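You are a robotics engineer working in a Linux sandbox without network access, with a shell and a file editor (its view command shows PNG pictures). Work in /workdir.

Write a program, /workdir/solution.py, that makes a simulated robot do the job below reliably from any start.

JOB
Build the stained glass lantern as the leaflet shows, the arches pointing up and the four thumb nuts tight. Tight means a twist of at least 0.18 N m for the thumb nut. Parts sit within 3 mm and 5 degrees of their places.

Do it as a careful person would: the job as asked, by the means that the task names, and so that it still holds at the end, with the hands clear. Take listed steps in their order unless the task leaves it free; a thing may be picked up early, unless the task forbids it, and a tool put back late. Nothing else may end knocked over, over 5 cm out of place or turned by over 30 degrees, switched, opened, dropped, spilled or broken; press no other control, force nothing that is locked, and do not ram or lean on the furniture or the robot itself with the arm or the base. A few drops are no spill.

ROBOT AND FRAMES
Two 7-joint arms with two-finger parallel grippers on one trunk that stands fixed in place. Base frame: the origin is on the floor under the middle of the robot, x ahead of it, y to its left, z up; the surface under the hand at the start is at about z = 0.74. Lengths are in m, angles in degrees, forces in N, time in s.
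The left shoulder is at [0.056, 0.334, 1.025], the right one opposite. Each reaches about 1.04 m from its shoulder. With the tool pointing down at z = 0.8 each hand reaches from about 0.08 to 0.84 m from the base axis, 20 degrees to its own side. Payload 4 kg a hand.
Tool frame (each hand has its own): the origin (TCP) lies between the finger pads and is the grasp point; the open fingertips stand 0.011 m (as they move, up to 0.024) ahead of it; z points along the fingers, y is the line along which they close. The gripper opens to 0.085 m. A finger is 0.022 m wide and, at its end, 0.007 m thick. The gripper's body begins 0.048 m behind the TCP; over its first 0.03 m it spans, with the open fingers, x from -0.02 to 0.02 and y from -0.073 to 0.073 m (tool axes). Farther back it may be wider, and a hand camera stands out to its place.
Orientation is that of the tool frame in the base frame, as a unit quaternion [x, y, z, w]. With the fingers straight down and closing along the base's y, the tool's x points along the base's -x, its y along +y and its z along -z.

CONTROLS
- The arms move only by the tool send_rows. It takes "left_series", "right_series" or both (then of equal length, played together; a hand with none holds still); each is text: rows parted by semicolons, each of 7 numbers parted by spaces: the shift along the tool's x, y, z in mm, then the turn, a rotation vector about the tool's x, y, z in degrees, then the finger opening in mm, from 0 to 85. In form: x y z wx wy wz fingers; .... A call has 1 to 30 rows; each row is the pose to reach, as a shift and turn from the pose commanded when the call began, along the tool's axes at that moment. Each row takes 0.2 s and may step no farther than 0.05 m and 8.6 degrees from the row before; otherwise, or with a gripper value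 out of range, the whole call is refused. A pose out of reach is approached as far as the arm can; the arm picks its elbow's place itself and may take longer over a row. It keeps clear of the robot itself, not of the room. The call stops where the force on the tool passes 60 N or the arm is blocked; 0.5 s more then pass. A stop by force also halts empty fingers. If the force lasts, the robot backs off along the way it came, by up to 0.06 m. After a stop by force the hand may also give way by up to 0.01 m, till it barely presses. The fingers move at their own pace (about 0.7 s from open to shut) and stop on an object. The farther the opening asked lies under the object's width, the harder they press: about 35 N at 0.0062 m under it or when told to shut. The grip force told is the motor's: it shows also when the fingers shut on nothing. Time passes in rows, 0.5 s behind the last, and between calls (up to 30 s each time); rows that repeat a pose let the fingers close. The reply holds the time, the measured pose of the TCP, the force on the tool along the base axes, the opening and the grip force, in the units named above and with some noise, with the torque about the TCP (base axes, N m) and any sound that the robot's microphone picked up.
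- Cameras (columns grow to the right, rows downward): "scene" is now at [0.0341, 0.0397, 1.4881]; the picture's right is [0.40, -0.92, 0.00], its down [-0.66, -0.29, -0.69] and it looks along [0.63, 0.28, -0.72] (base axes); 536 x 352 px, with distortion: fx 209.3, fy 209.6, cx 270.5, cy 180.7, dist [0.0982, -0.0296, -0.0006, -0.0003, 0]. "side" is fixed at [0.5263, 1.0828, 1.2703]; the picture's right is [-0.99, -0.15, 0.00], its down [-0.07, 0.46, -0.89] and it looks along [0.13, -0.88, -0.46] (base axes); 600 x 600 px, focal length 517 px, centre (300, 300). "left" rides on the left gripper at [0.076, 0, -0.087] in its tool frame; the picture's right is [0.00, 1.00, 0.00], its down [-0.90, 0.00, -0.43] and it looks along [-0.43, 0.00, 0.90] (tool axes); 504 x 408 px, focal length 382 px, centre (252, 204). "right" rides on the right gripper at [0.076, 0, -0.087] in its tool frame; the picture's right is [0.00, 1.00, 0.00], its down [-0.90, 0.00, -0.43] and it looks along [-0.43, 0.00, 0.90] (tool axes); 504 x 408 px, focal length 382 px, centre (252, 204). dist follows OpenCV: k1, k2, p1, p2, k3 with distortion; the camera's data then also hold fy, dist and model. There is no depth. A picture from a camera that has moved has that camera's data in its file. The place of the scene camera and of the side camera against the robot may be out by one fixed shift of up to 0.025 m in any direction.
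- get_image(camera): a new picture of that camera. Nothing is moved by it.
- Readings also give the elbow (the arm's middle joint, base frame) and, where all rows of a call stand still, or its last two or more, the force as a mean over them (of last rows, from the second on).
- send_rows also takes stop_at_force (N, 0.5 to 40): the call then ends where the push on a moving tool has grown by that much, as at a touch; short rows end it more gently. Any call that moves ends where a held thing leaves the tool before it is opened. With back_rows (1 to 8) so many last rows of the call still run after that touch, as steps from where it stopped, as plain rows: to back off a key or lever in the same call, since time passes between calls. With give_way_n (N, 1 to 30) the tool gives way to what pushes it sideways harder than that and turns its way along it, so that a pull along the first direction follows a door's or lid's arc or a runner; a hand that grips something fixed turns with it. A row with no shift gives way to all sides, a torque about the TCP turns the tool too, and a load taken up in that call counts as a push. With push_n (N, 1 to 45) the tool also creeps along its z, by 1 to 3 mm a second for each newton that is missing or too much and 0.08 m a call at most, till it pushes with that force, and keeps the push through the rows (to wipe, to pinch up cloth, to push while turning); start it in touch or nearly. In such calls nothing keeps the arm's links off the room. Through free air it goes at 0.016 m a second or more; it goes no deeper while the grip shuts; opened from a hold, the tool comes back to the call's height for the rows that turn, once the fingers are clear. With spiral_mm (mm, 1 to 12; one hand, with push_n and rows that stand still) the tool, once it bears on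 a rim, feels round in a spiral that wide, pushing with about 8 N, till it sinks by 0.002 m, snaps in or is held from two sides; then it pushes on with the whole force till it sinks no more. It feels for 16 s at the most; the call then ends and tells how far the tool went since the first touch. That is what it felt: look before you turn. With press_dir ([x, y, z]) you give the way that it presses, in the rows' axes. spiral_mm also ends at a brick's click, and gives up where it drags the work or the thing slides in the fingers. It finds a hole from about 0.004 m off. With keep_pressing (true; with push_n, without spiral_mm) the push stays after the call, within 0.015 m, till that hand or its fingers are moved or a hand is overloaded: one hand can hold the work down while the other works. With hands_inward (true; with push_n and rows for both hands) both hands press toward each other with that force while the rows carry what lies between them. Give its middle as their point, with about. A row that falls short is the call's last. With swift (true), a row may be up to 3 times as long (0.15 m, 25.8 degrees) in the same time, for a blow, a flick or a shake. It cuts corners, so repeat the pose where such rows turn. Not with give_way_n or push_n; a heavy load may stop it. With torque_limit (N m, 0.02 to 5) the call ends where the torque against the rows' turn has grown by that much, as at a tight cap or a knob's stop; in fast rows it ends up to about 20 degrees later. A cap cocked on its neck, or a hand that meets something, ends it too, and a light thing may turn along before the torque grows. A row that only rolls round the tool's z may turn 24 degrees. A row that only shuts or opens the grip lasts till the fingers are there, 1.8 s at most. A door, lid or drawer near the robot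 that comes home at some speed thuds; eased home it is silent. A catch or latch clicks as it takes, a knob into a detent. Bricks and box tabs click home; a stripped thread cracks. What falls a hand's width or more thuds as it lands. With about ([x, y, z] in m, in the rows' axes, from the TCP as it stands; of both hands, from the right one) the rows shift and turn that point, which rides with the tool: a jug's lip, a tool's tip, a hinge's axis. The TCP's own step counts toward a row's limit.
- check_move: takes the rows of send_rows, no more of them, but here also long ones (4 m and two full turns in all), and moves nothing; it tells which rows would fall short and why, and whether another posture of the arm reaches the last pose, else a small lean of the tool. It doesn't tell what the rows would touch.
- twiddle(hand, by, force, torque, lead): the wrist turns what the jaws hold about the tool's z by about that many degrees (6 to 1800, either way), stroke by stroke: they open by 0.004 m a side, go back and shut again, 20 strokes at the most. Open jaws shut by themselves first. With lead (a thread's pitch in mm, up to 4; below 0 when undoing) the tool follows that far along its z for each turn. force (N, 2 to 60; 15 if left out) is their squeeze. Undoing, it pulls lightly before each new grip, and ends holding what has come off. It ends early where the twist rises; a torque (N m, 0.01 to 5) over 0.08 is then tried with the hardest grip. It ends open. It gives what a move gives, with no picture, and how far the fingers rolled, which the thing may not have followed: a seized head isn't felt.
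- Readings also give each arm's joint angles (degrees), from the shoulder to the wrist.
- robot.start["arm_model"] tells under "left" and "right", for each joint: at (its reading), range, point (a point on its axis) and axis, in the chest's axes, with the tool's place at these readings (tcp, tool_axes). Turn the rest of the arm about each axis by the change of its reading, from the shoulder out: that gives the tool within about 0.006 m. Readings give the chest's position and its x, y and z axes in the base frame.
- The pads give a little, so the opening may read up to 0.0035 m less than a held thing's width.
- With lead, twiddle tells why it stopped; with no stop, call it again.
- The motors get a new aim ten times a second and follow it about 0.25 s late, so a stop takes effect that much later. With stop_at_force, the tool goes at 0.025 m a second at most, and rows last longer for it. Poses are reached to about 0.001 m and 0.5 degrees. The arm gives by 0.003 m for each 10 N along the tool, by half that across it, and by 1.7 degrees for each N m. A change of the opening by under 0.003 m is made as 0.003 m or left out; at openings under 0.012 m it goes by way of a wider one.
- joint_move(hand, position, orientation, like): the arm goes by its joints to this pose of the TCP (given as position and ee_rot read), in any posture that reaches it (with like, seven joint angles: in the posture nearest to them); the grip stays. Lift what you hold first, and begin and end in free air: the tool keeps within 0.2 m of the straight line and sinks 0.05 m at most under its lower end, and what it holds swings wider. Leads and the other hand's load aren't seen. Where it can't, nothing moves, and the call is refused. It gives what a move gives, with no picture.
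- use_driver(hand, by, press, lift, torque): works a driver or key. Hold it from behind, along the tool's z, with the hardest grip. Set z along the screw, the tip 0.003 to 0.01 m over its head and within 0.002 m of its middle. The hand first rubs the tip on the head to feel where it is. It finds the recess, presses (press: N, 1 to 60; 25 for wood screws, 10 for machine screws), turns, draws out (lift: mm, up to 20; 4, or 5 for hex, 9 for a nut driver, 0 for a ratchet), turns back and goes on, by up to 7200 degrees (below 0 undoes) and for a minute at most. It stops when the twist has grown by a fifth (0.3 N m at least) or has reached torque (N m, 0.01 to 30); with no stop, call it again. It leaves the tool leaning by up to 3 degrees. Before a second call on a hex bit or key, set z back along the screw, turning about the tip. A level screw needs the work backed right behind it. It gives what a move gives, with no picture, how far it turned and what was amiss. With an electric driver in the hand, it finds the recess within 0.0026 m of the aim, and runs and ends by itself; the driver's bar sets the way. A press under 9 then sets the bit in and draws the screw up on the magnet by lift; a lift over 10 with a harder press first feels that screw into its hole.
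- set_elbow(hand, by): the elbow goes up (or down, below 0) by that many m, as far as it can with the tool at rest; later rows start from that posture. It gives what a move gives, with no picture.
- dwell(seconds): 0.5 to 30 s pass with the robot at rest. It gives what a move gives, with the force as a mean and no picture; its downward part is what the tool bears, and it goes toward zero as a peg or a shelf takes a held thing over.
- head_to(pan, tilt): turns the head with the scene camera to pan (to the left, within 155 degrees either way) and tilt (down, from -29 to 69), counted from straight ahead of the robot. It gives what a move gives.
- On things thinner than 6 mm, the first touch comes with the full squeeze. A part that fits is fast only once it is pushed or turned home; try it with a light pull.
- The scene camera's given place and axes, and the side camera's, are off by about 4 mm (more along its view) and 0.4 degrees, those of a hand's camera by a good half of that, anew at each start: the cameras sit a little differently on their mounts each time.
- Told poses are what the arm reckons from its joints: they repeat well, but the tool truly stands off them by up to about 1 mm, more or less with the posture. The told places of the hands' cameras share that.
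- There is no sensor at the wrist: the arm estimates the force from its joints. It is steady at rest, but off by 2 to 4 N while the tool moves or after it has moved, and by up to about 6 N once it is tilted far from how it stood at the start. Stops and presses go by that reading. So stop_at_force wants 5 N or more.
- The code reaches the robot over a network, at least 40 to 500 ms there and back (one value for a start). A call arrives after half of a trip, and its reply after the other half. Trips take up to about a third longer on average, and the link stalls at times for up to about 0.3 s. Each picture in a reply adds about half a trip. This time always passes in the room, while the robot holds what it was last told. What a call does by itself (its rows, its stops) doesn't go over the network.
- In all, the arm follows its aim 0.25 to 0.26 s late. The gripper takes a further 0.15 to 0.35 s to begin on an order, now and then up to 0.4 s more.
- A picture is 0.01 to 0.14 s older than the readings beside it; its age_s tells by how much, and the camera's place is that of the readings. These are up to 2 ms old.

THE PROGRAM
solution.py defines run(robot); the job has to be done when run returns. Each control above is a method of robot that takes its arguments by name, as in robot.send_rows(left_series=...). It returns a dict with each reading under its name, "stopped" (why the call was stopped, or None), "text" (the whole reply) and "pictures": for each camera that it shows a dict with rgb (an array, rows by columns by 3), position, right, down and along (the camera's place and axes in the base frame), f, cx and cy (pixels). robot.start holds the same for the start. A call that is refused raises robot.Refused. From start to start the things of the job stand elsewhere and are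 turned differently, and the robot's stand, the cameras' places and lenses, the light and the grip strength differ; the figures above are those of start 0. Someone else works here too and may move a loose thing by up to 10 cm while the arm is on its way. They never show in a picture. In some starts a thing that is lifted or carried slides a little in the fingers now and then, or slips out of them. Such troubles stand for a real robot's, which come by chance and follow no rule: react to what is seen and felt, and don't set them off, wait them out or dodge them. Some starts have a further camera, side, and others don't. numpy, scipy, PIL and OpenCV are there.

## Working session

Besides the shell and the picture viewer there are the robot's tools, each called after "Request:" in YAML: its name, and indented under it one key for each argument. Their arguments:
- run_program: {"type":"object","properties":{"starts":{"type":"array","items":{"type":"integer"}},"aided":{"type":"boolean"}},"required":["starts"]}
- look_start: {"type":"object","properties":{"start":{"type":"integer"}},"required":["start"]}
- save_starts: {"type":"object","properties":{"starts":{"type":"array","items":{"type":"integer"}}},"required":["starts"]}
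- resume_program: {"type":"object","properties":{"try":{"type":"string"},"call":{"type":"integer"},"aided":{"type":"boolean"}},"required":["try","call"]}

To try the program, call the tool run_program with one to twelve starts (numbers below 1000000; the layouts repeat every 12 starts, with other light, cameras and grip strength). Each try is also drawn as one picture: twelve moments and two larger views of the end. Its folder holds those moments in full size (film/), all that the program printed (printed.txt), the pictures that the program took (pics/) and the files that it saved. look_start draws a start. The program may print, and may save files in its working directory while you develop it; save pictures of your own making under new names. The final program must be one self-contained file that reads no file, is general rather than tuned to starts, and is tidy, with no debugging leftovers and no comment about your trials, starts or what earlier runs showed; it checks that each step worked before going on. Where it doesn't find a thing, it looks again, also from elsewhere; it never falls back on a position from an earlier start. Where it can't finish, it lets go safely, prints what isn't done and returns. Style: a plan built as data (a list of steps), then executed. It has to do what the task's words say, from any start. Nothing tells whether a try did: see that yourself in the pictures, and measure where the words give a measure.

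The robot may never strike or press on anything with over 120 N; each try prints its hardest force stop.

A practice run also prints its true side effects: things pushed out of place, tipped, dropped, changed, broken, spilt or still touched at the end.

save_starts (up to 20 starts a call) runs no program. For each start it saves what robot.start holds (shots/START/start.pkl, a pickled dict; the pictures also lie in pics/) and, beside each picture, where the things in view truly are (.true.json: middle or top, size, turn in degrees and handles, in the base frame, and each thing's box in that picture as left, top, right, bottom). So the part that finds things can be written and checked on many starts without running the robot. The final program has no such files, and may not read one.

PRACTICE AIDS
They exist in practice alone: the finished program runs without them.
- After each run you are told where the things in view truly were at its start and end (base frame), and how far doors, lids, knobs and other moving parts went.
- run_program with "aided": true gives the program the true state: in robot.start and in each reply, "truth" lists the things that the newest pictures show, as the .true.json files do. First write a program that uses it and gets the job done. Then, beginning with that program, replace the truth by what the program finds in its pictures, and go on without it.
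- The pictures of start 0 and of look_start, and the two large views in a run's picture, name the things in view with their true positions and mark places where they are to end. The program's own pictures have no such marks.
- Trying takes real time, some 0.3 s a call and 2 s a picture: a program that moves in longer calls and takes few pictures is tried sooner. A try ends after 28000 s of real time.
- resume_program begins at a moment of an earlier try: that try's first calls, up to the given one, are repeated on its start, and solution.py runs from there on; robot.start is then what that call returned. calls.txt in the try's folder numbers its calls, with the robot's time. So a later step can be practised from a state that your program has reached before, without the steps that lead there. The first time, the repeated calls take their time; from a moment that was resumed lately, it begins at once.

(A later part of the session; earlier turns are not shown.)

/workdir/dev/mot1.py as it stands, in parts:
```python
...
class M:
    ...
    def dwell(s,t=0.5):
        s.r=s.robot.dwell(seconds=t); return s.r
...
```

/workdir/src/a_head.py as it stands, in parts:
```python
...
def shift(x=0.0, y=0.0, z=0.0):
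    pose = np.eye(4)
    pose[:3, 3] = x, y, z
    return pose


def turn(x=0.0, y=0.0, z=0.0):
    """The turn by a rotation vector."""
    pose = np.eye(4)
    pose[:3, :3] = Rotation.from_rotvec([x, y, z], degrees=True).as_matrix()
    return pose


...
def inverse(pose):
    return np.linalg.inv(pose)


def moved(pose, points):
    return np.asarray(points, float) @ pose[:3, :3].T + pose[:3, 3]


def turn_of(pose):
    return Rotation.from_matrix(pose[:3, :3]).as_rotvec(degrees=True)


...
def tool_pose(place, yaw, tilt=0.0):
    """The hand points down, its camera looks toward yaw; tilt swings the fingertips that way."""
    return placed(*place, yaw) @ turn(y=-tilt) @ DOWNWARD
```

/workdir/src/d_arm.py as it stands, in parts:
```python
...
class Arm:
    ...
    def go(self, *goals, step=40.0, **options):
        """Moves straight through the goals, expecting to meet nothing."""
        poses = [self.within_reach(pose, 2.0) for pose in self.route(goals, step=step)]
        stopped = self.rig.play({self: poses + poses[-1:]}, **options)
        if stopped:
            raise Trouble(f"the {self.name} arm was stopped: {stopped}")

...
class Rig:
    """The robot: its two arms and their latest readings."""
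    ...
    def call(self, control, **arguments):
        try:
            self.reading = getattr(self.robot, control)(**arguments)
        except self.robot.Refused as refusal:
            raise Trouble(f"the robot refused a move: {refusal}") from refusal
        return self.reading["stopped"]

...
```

View /workdir/v/m.png

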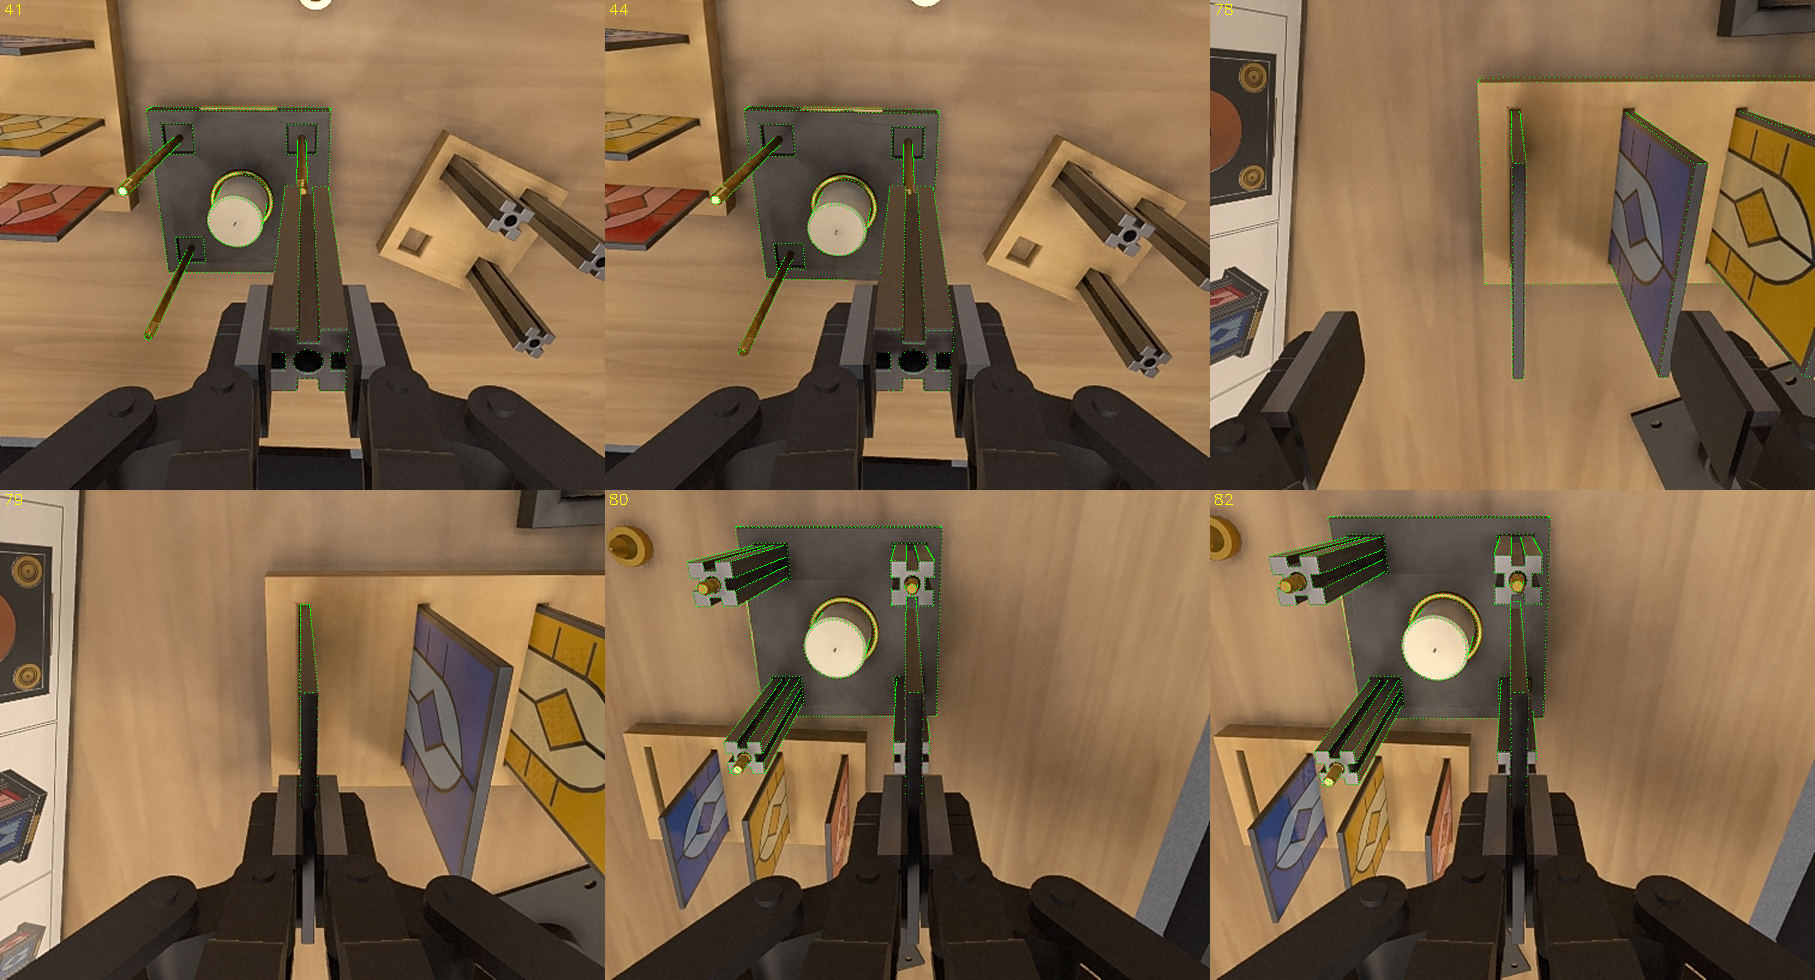

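```bash
cd /workdir; cat > dev/t_fine.py <<'E'
np.set_printoptions(precision=2,suppress=True,linewidth=200)
def cam(robot,h):
    p=robot.get_image(camera=h)['pictures'][h]
    u,_,vt=np.linalg.svd(np.transpose([p['right'],p['down'],p['along']])); T=shift(*np.array(p['position'])*1000); T[:3,:3]=u@vt; return T
def run(robot):
    rig=Rig(robot); L,R=rig.arms; out=[]
    G=tool_pose((590,40,990),180)
    L.go(G); robot.dwell(seconds=3); rig.call('dwell',seconds=0.5)
    C0=cam(robot,'left'); P0=L.pose; M=inverse(P0)@C0; A0=L.aim
    def six(T): E=inverse(P0)@T; return np.r_[moved(E,(0,0,110))-(0,0,110),turn_of(E)]
    def show(tag):
        a=six(P0@inverse(A0)@L.aim); r=six(L.pose); c1=six(cam(robot,'left')@inverse(M)); rig.call('dwell',seconds=1.5); r2=six(L.pose); c2=six(cam(robot,'left')@inverse(M))
        out.append(f'{tag:14s} aim {a} | reply {r-a} | pic {c1-a} | later {c2-a}')
    for d in [(0.3,0,0),(0.3,0,0),(0.3,0,0),(-0.3,0,0),(-0.6,0,0),(0,0.3,0),(0,0.6,0),(0,-0.6,0),(0,-0.3,0),(0,0,3),(0,0,-3)]:
        L.go(L.aim@shift(*d),free=False); show(str(d))
    for d in [(0.3,0,0),(-0.3,0,0),(0,0.3,0),(0,-0.3,0),(0,0,0.4),(0,0,-0.4)]:
        L.go(L.aim@shift(z=110)@turn(*d)@shift(z=-110),free=False); show('r'+str(d))
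    for d in [(0,0,20),(0,0,-20),(0,30,0),(0,-30,0),(30,0,0),(-30,0,0)]:
        L.go(L.aim@shift(*d),free=False,step=10); show(str(d))
    open('log.txt','w').write('\n'.join(out))
E
cat src/a_head.py src/d_arm.py dev/t_fine.py > solution.py
python3 dev/ov.py 010 79 82 93 104 -c 4 -s 3.2 --crop 190 50 320 400
```

```text
(no output)
```

Request:
run_program:
  starts: [10]

```text
start 10: the program ran to its end; ended at 95 s after 96 calls; force stops 0; side effects: none; picture: runs/011_start10/film.png
truly, at the start (base frame, m): lantern base middle [0.548, 0.075, 0.807], turned 93.0 degrees; corner post middle [0.516, -0.066, 0.801], turned -111.0 degrees; corner post middle [0.492, -0.128, 0.801], turned -111.0 degrees; corner post middle [0.577, -0.09, 0.801], turned -111.0 degrees; corner post middle [0.553, -0.152, 0.801], turned -111.0 degrees; candle middle [0.705, -0.071, 0.765], turned 178.0 degrees; blue pane middle [0.653, 0.215, 0.798], turned -90.0 degrees; red pane middle [0.549, 0.215, 0.798], turned -90.0 degrees; green pane middle [0.705, 0.215, 0.798], turned -90.0 degrees; yellow pane middle [0.601, 0.215, 0.798], turned -90.0 degrees; crown plate middle [0.546, 0.413, 0.749], turned -156.0 degrees; lantern roof middle [0.821, 0.011, 0.775], turned -64.0 degrees; thumb nut middle [0.708, -0.244, 0.754], turned -61.0 degrees; thumb nut middle [0.58, -0.292, 0.754], turned 143.0 degrees; thumb nut middle [0.882, -0.123, 0.754], turned 153.0 degrees; thumb nut middle [0.694, 0.027, 0.754], turned 66.0 degrees
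truly, at the end (base frame, m): lantern base middle [0.548, 0.075, 0.807], turned 93.0 degrees; corner post middle [0.516, -0.066, 0.801], turned -111.0 degrees; corner post middle [0.492, -0.128, 0.801], turned -111.0 degrees; corner post middle [0.577, -0.09, 0.801], turned -111.0 degrees; corner post middle [0.553, -0.152, 0.801], turned -111.0 degrees; candle middle [0.705, -0.071, 0.765], turned 178.0 degrees; blue pane middle [0.653, 0.215, 0.798], turned -90.0 degrees; red pane middle [0.549, 0.215, 0.798], turned -90.0 degrees; green pane middle [0.705, 0.215, 0.798], turned -90.0 degrees; yellow pane middle [0.601, 0.215, 0.798], turned -90.0 degrees; crown plate middle [0.546, 0.413, 0.749], turned -156.0 degrees; lantern roof middle [0.821, 0.011, 0.775], turned -64.0 degrees; thumb nut middle [0.708, -0.244, 0.754], turned -61.0 degrees; thumb nut middle [0.58, -0.292, 0.754], turned 143.0 degrees; thumb nut middle [0.882, -0.123, 0.754], turned 153.0 degrees; thumb nut middle [0.694, 0.027, 0.754], turned 66.0 degrees
```

```bash
cd /workdir; sed 's/  */ /g' runs/011_start10/log.txt
```

```text
(0.3, 0, 0) aim [ 0.3 -0. 0. 0. -0. -0. ] | reply [-0.3 -0. 0.1 -0. 0. 0. ] | pic [-0.3 -0.01 0. 0. 0. -0. ] | later [-0.3 -0.01 0. 0. -0. 0. ]
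(0.3, 0, 0) aim [ 0.6 -0. 0. 0. -0. -0. ] | reply [ 0.2 -0.5 0.3 -0. 0. 0. ] | pic [ 0.56 -0.24 -0.12 0.01 -0.01 0.01] | later [ 0.58 -0.24 -0.11 0.01 -0.01 0.01]
(0.3, 0, 0) aim [ 0.9 -0. 0. 0. -0. -0. ] | reply [-0.1 -0.5 0.2 -0. 0. 0. ] | pic [ 0.28 -0.14 -0.11 0.01 -0.01 0.01] | later [ 0.28 -0.24 -0.11 0.01 -0.01 0.01]
(-0.3, 0, 0) aim [ 0.6 -0. 0. 0. -0. -0. ] | reply [ 0.2 -0.5 0.2 -0. 0. 0. ] | pic [ 0.58 -0.24 -0.11 0.01 -0.01 0.01] | later [ 0.58 -0.14 -0.11 0.01 -0.01 0.01]
(-0.6, 0, 0) aim [-0. -0. 0. 0. -0. -0.] | reply [-0.3 0. 0. -0. 0. 0. ] | pic [ 0.02 0.09 -0.39 0. 0.01 0. ] | later [-0. 0.1 -0.3 0. 0. -0. ]
(0, 0.3, 0) aim [ 0. 0.3 0. 0. -0. -0. ] | reply [-0.2 -0.3 0. -0. 0. 0. ] | pic [-0. -0.21 -0.3 0. -0. 0. ] | later [-0. -0.21 -0.3 0. -0. 0. ]
(0, 0.6, 0) aim [-0. 0.9 0. 0. -0. -0. ] | reply [-0.2 -1. 0. -0. 0. 0. ] | pic [-0. -0.81 -0.3 0. -0. 0. ] | later [-0. -0.81 -0.3 0. -0. 0. ]
(0, -0.6, 0) aim [ 0. 0.3 0. 0. -0. -0. ] | reply [-0.2 -0.4 0. -0. 0. 0. ] | pic [-0. -0.2 -0.3 0. 0. 0. ] | later [-0. -0.21 -0.3 0. -0. 0. ]
(0, -0.3, 0) aim [-0. -0. 0. 0. -0. -0.] | reply [-0.2 -0.1 0. -0. 0. 0. ] | pic [-0. 0.1 -0.3 0. 0. 0. ] | later [-0. 0.1 -0.3 0. 0. 0. ]
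(0, 0, 3) aim [-0. -0. 3. 0. -0. -0.] | reply [ 0.01 0.09 -0.4 -0. 0. 0. ] | pic [ 0.09 0.25 -0.51 -0.01 -0.01 -0. ] | later [ 0.13 0.27 -0.69 -0.02 0.01 -0. ]
(0, 0, -3) aim [-0. -0. 0. 0. -0. -0.] | reply [ 0. 0.1 0.5 -0. 0. 0. ] | pic [-0.03 -0.09 0.09 -0. -0.01 -0.01] | later [-0.04 -0.1 0.18 0. -0.01 -0.01]
r(0.3, 0, 0) aim [-0. -0. -0. 0.3 -0. -0. ] | reply [-0.42 -0.78 -0.1 0.16 -0.12 -0. ] | pic [ 0.11 -0.52 -0.04 0.2 -0.11 0.01] | later [ 0.13 -0.59 -0.04 0.19 -0.11 0. ]
r(-0.3, 0, 0) aim [-0. -0. 0. 0. -0. -0.] | reply [-0.3 -0.1 0.2 -0. 0. 0. ] | pic [ 0.2 0.15 -0.2 -0.01 0. -0. ] | later [ 0.2 0.13 -0.3 -0.01 0. 0. ]
r(0, 0.3, 0) aim [ 0. -0. -0. 0. 0.3 -0. ] | reply [ 0.7 -1.32 -0.31 0.12 0.27 0. ] | pic [ 0.64 -1.13 -0.14 0.12 0.21 0.01] | later [ 0.7 -1.21 -0.06 0.12 0.19 0. ]
r(0, -0.3, 0) aim [-0. -0. 0. -0. -0. -0.] | reply [-0.2 -1.1 -0.1 0. 0. 0. ] | pic [-0.15 -0.99 0.08 -0.01 -0.01 0.02] | later [-0.12 -1.01 -0.01 -0.01 -0.01 0.02]
r(0, 0, 0.4) aim [-0. -0. 0. -0. -0. 0.4] | reply [-0.2 -1.1 -0.2 0. 0. -0.4] | pic [-0.12 -1.02 -0.01 -0. -0.01 -0.37] | later [-0.12 -1.02 -0.01 -0. -0.01 -0.37]
r(0, 0, -0.4) aim [-0. -0. 0. -0. -0. -0.] | reply [-0.2 -1.1 -0.2 0. 0. 0. ] | pic [-0.12 -1.02 -0.01 -0. -0.01 0.03] | later [-0.12 -1.02 -0.01 -0. -0.01 0.02]
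(0, 0, 20) aim [-0. -0. 20. -0. -0. -0.] | reply [ 0.04 -0.84 0.1 0. 0. 0. ] | pic [ 0.1 -0.65 -0.31 -0. -0.01 0.01] | later [ 0.13 -0.64 -0.4 -0. -0. 0.01]
(0, 0, -20) aim [-0. -0. 0. -0. -0. -0.] | reply [-0. -0.7 -0.3 0. 0. 0. ] | pic [ 0.22 -0.53 -0.4 -0.02 0.01 0. ] | later [ 0.18 -0.55 -0.31 -0.01 -0.01 0. ]
(0, 30, 0) aim [-0. 30. 0. -0. -0. -0.] | reply [-0.24 -1. 0.06 0. 0. 0. ] | pic [-0.29 -0.74 -0.16 0.01 -0.01 -0. ] | later [-0.27 -0.8 -0.15 0. -0.01 -0. ]
(0, -30, 0) aim [-0. -0. 0. -0. -0. -0.] | reply [-0.5 -0.7 -0. 0. 0. 0. ] | pic [ 0.11 -0.38 -0.46 -0.04 0.03 0.01] | later [ 0.08 -0.46 -0.21 -0.01 -0.01 0.01]
(30, 0, 0) aim [30. -0. -0. -0. -0. -0.] | reply [-0.3 -0.76 0.34 0. 0. 0. ] | pic [-0.19 -0.74 0.1 -0.01 -0.03 -0. ] | later [-0.35 -0.63 0.02 -0.01 -0.01 0.01]
(-30, 0, 0) aim [-0. 0. 0. -0. -0. -0.] | reply [-0.2 -0.8 -0. 0. 0. 0. ] | pic [-0.08 -0.69 0.01 -0.01 0.01 0.01] | later [-0.02 -0.69 -0.01 -0.01 -0.01 0.01]
```

View /workdir/v/m.png

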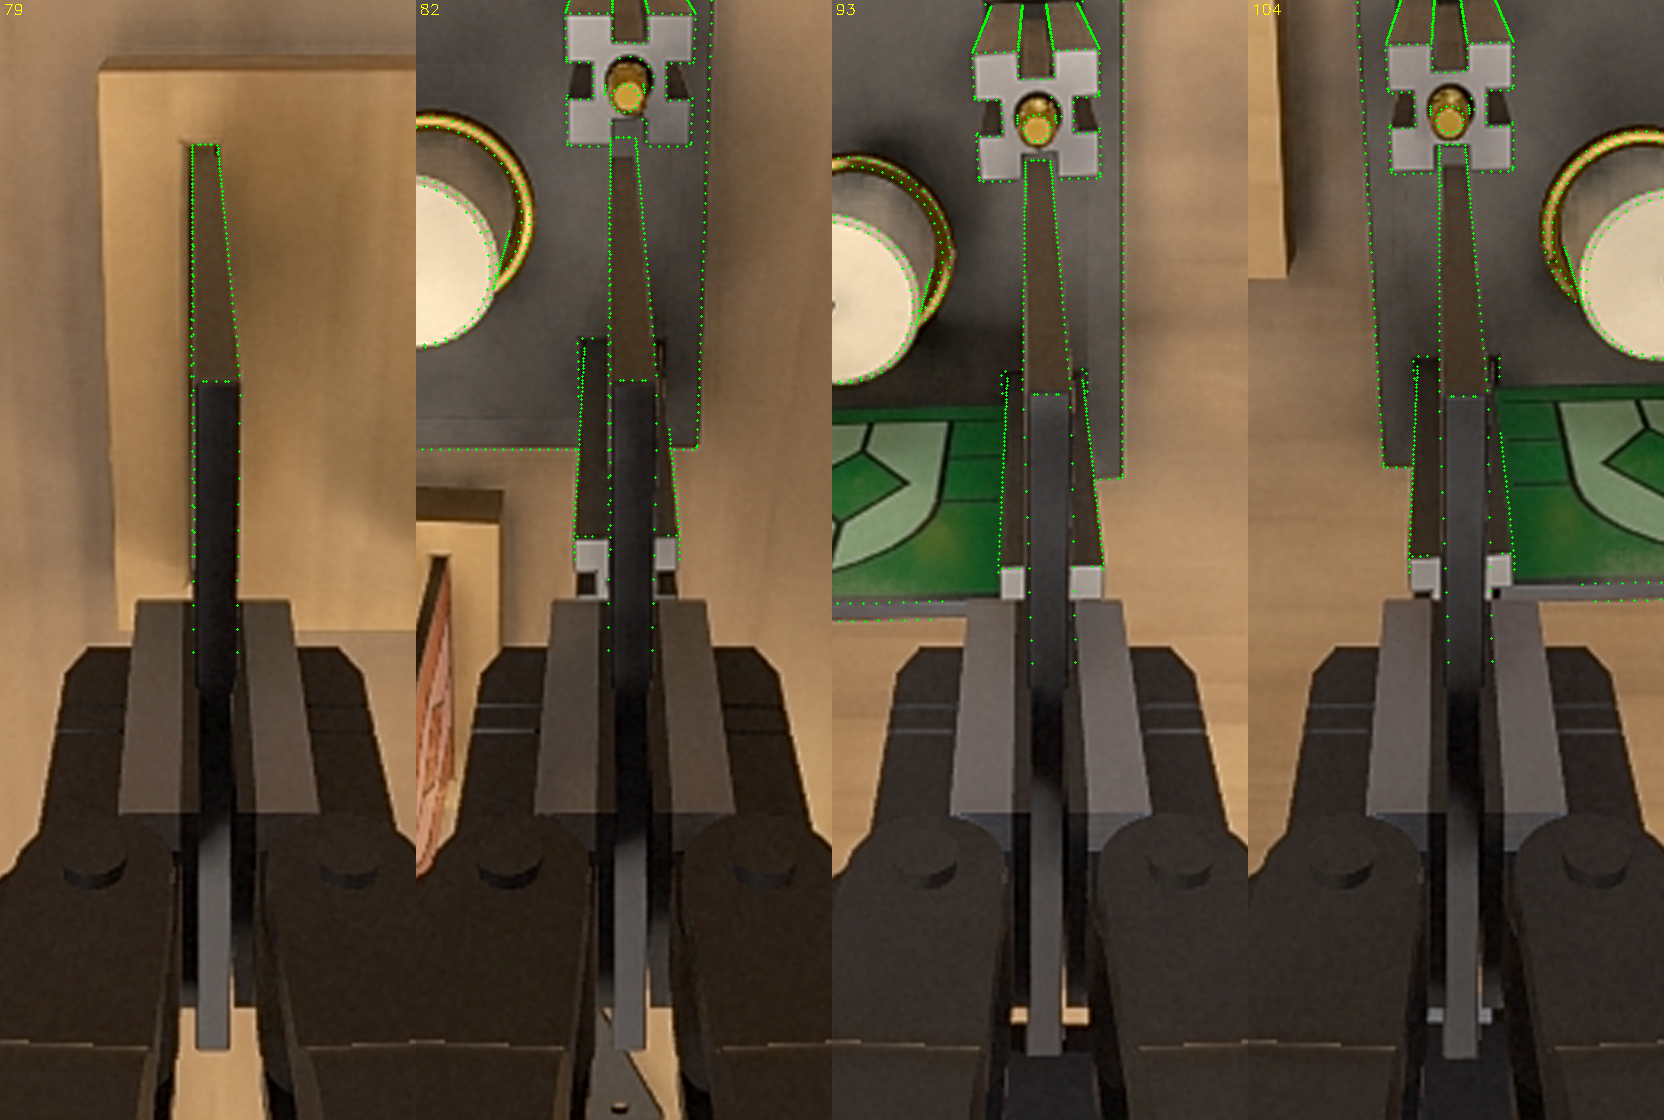

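```bash
cd /workdir; ls; wc -l src/*.py dev/*.py; cat build.sh; cat src/a_head.py src/b_shapes.py
```

```text
build.sh
dev
pics
runs
shots
solution.py
src
start0
tr.py
v
   85 src/a_head.py
  184 src/b_shapes.py
  262 src/c_vision.py
  163 src/d_arm.py
  207 src/e_bench.py
  248 src/f_skills.py
   39 src/g_plan.py
    6 dev/g1.py
   23 dev/g2.py
  145 dev/geo.py
   84 dev/hook.py
   31 dev/lib.py
   17 dev/mont.py
   18 dev/mot0.py
   52 dev/mot1.py
   32 dev/ov.py
   15 dev/sh.py
   20 dev/t_fine.py
   14 dev/t_survey.py
 1645 total
#!/bin/sh
cd /workdir
if [ "$1" = final ]; then cat src/*.py > solution.py; else cat src/*.py dev/hook.py > solution.py; fi
python3 -c "import ast;ast.parse(open('solution.py').read())" && wc -l solution.py
"""Build the stained glass lantern with two arms, guided by the hand cameras.

Lengths are in mm and angles in degrees. A pose is a 4 x 4 matrix in the base frame of the robot.
Every part has its origin in the middle of its underside, with z up.
"""

import itertools
from dataclasses import dataclass, field, replace

import cv2
import numpy as np
from scipy.optimize import linear_sum_assignment
from scipy.spatial import ConvexHull
from scipy.spatial.transform import Rotation


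class Trouble(Exception):
    """A step did not work out; it may be tried again."""


# ---------------------------------------------------------------- poses

UP = np.array([0.0, 0.0, 1.0])
DOWNWARD = np.diag([-1.0, 1.0, -1.0, 1.0])


def shift(x=0.0, y=0.0, z=0.0):
    pose = np.eye(4)
    pose[:3, 3] = x, y, z
    return pose


def turn(x=0.0, y=0.0, z=0.0):
    """The turn by a rotation vector."""
    pose = np.eye(4)
    pose[:3, :3] = Rotation.from_rotvec([x, y, z], degrees=True).as_matrix()
    return pose


def placed(x, y, z, yaw=0.0):
    return shift(x, y, z) @ turn(z=yaw)


def inverse(pose):
    return np.linalg.inv(pose)


def moved(pose, points):
    return np.asarray(points, float) @ pose[:3, :3].T + pose[:3, 3]


def turn_of(pose):
    return Rotation.from_matrix(pose[:3, :3]).as_rotvec(degrees=True)


def turned_about(pose, pivot, rotation):
    return shift(*pivot) @ turn(*rotation) @ shift(*-np.asarray(pivot)) @ pose


def heading(vector):
    return np.degrees(np.arctan2(vector[1], vector[0]))


def wrapped(angle, period=360.0):
    return (angle + period / 2) % period - period / 2


def norm(vector):
    return float(np.linalg.norm(vector))


def swing_and_yaw(pose):
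    """Splits a pose into the lean of its z axis from upright (a rotation vector) and a yaw."""
    axis = np.cross(UP, pose[:3, 2])
    swing = axis / max(norm(axis), 1e-9) * np.degrees(np.arctan2(norm(axis), pose[2, 2]))
    return swing, heading((turn(*-swing) @ pose)[:3, 0])


def lean_of(pose):
    return float(np.degrees(np.arccos(np.clip(pose[2, 2], -1, 1))))


def tool_pose(place, yaw, tilt=0.0):
    """The hand points down, its camera looks toward yaw; tilt swings the fingertips that way."""
    return placed(*place, yaw) @ turn(y=-tilt) @ DOWNWARD


# ---------------------------------------------------------------- shapes

class Shape:
    """Sharp edges (rows of point and direction), cones, whose outline depends on the eye, and convex solids."""

    def __init__(self, edges=(), cones=(), solids=()):
        self.edges = np.vstack([np.empty((0, 6)), *edges])
        self.cones, self.solids = list(cones), list(solids)

    def __add__(self, other):
        return Shape([self.edges, other.edges], self.cones + other.cones, self.solids + other.solids)

    def outline(self, eye):
        edges = [self.edges]
        for x, y, z0, r0, z1, r1 in self.cones:
            width = (r0 + (r1 - r0) * (eye[2] - z0) / (z1 - z0)) / max(np.hypot(eye[0] - x, eye[1] - y), 1e-6)
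            if abs(width) < 1:
                for angle in np.arctan2(eye[1] - y, eye[0] - x) + np.arccos(width) * np.array([1, -1]):
                    c, s = np.cos(angle), np.sin(angle)
                    edges.append(line_edge((x + r0 * c, y + r0 * s, z0), (x + r1 * c, y + r1 * s, z1)))
        return np.vstack(edges)


def line_edge(start, end, spacing=2.5):
    way = np.subtract(end, start, dtype=float)
    count = max(round(norm(way) / spacing), 1)
    shares = (np.arange(count)[:, None] + 0.5) / count
    return np.hstack([start + shares * way, np.tile(way / norm(way), (count, 1))])


def circle_edge(x, y, z, radius):
    angles = np.linspace(0, 2 * np.pi, max(round(2.5 * radius), 14), endpoint=False)
    c, s = np.cos(angles), np.sin(angles)
    return np.column_stack([x + radius * c, y + radius * s, z + 0 * c, -s, c, 0 * c])


def loop_edge(corners, z, spacing=2.5):
    return np.vstack([line_edge((*a, z), (*b, z), spacing) for a, b in zip(corners, corners[1:] + corners[:1])])


def rectangle(half_x, half_y, x=0.0, y=0.0):
    return [(x - half_x, y - half_y), (x + half_x, y - half_y), (x + half_x, y + half_y), (x - half_x, y + half_y)]


def hull(points):
    """The convex solid round the points, as planes whose normals point out."""
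    return np.unique(ConvexHull(points).equations.round(5), axis=0)


def block(corners, z0, z1):
    edges = [loop_edge(corners, z0), loop_edge(corners, z1)] + [line_edge((*c, z0), (*c, z1)) for c in corners]
    return Shape(edges, solids=[hull([(*corner, z) for corner in corners for z in (z0, z1)])])


def lathe(profile, x=0.0, y=0.0):
    """A round body from its profile, a list of (height, radius)."""
    cones = [(x, y, z0, r0, z1, r1) for (z0, r0), (z1, r1) in zip(profile, profile[1:]) if z1 > z0]
    solids = [hull(np.vstack([circle_edge(0, 0, z, 8)[:, :3] * (r / 8, r / 8, 1) + (x, y, 0)
                              for z, r in ((z0, r0), (z1, r1))])) for _, _, z0, r0, z1, r1 in cones]
    return Shape([circle_edge(x, y, z, r) for z, r in profile if r > 1.5], cones, solids)


TABLE = 740.0
PLATE_TOP, ROD_TOP, ROD_SPACING = 17.0, 135.0, 46.0
POST_LENGTH, POCKET_DEPTH, PANE_HEIGHT, CROWN_THICKNESS, COLLAR_TOP = 110.0, 5.0, 104.0, 3.0, 18.0
CORNERS = rectangle(ROD_SPACING, ROD_SPACING)


def base_shape():
    shape = block(rectangle(67, 67), 3, PLATE_TOP)
    shape += Shape([circle_edge(0, 0, PLATE_TOP + 8.8, radius) for radius in (21.6, 23.6)])
    for x, y in CORNERS:
        rod = lathe([(PLATE_TOP + 3, 3), (ROD_TOP - 2, 3)], x, y)
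        shape += Shape([circle_edge(x, y, ROD_TOP, 2), loop_edge(rectangle(11.4, 11.4, x, y), PLATE_TOP)],
                       rod.cones, rod.solids)
    return shape


def post_shape():
    side = np.array([(10, -10), (10, -2.8), (5.75, -2.8), (5.75, 2.8), (10, 2.8)])
    section = [tuple(corner) for yaw in range(0, 360, 90) for corner in side @ turn(z=-yaw)[:2, :2]]
    edges = [loop_edge(section, POST_LENGTH, 1.5), loop_edge(section, 0), circle_edge(0, 0, POST_LENGTH, 3.75)]
    edges += [line_edge((*corner, 0), (*corner, POST_LENGTH)) for corner in section if max(np.abs(corner)) > 9]
    return Shape(edges, solids=block(rectangle(10, 10), 0, POST_LENGTH).solids)


def pane_shape():
    corners = rectangle(39.25, 2)
    ends = [line_edge((x, -2, z), (x, 2, z), 0.8)[1:-1] for x in (-39.25, 39.25) for z in (0, PANE_HEIGHT)]
    return block(corners, 0, PANE_HEIGHT) + Shape(ends)


def crown_shape():
    holes = [circle_edge(x, y, CROWN_THICKNESS, 3.7) for x, y in CORNERS] + [circle_edge(0, 0, COLLAR_TOP, 25.8)]
    return (block(rectangle(60, 60), 0, CROWN_THICKNESS) + lathe([(CROWN_THICKNESS, 28), (COLLAR_TOP, 28)])
            + Shape(holes))


@dataclass(frozen=True, eq=False)
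class Kind:
    """What is known of a kind of thing before it is seen."""
    name: str
    shape: Shape
    period: float           # the turn after which it looks the same; 0 for round things
    width: float = 0.0      # between the fingers
    tip_height: float = 0.0  # of the fingertips in a grip
    grip_period: float = 15.0
    leans: tuple = (0,)     # by how much it may be leaned in its slot


BASE = Kind("base", base_shape(), 90, 48, PLATE_TOP + 2, 90)
HOLDER = Kind("post holder", block(rectangle(55, 55), 0, 20), 90)
RACK = Kind("pane rack", block(rectangle(52, 95), 0, 22), 180)
POST = Kind("post", post_shape(), 90, 20, POST_LENGTH - 24, 90)
PANE = Kind("pane", pane_shape(), 180, 4, PANE_HEIGHT - 20, 180, (0, -2.5, 2.5))
CROWN = Kind("crown plate", crown_shape(), 90, 56, CROWN_THICKNESS + 2)
CANDLE = Kind("candle", lathe([(0, 19), (49, 19), (50.5, 17.8)]), 0, 38, 28)
NUT = Kind("thumb nut", lathe([(0, 12.7), (12, 12.7), (12, 8), (16, 4), (20, 6.3), (29.5, 0.7)]), 0, 25.4, 2)
ROOF = Kind("roof", lathe([(8, 36), (10, 36), (48, 4.5), (52, 4.5), (54, 9), (66, 9), (71, 4)]), 0, 18, 50)


def tip_lead(gap):
    """How far the fingertips stand ahead of the TCP."""
    return np.sqrt(57.15 ** 2 - (gap / 2 - 5.4) ** 2) - 32.5


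def hand_pieces(gap):
    """The corners of the convex pieces of the hand, in the tool frame."""
    def box(xs, ys, zs):
        return np.array(list(itertools.product(xs, ys, zs)), float)

    tip, inner, knuckle = tip_lead(gap), gap / 2, 65 + gap / 10
    finger = [np.vstack([box((-11, 11), (inner, inner + 7.5), (tip, tip - 38)),
                         box((-11, 11), (inner + 13,), (tip - 20, tip - 38))]),
              np.vstack([box((-14, 14), (inner + 1, inner + 26), (tip - 38,)),
                         box((-20, 20), (inner + 4, inner + 30), (tip - 48,)),
                         box((-20, 20), (6, knuckle), (-58, -90))])]
    body = [box((-30, 30), (-38, 38), (-52, -75)), box((-54, 45), (-39, 39), (-75, -300)),
            box((60, 98), (-24, 24), (-78, -116)), box((40, 85), (-47, 47), (-116, -155))]
    return finger + [piece * (1, -1, 1) for piece in finger] + body


@dataclass(eq=False)
class Thing:
    kind: Kind
    pose: np.ndarray
    name: str = ""
    riders: list = field(default_factory=list)

    @property
    def place(self):
        return self.pose[:3, 3]

    @property
    def pieces(self):
        return [self, *self.riders]

    def move_to(self, pose):
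        change = pose @ inverse(self.pose)
        for piece in self.pieces:
            piece.pose = change @ piece.pose

    def edges(self, eye):
        local = self.kind.shape.outline(moved(inverse(self.pose), eye))
        return np.hstack([moved(self.pose, local[:, :3]), local[:, 3:] @ self.pose[:3, :3].T])

    def points(self):
        """Points all over the thing and what rides on it."""
        return np.vstack([piece.edges(moved(piece.pose, (900, 0, 0)))[::2, :3] for piece in self.pieces])

    def solids(self, margin=0.0):
        return [planes @ inverse(self.pose) - (0, 0, 0, margin) for planes in self.kind.shape.solids]


def new_thing(kind):
    """A thing as it comes in the kit, standing at the origin of the table."""
    thing = Thing(kind, shift(z=TABLE), kind.name)
    if kind is HOLDER:
        thing.riders = [Thing(POST, shift(x, y, TABLE + 6), POST.name) for x, y in rectangle(33, 33)]
    if kind is RACK:
        thing.riders = [Thing(PANE, shift(0, y, TABLE + 6), PANE.name) for y in (-78, -26, 26, 78)]
    return thing
```

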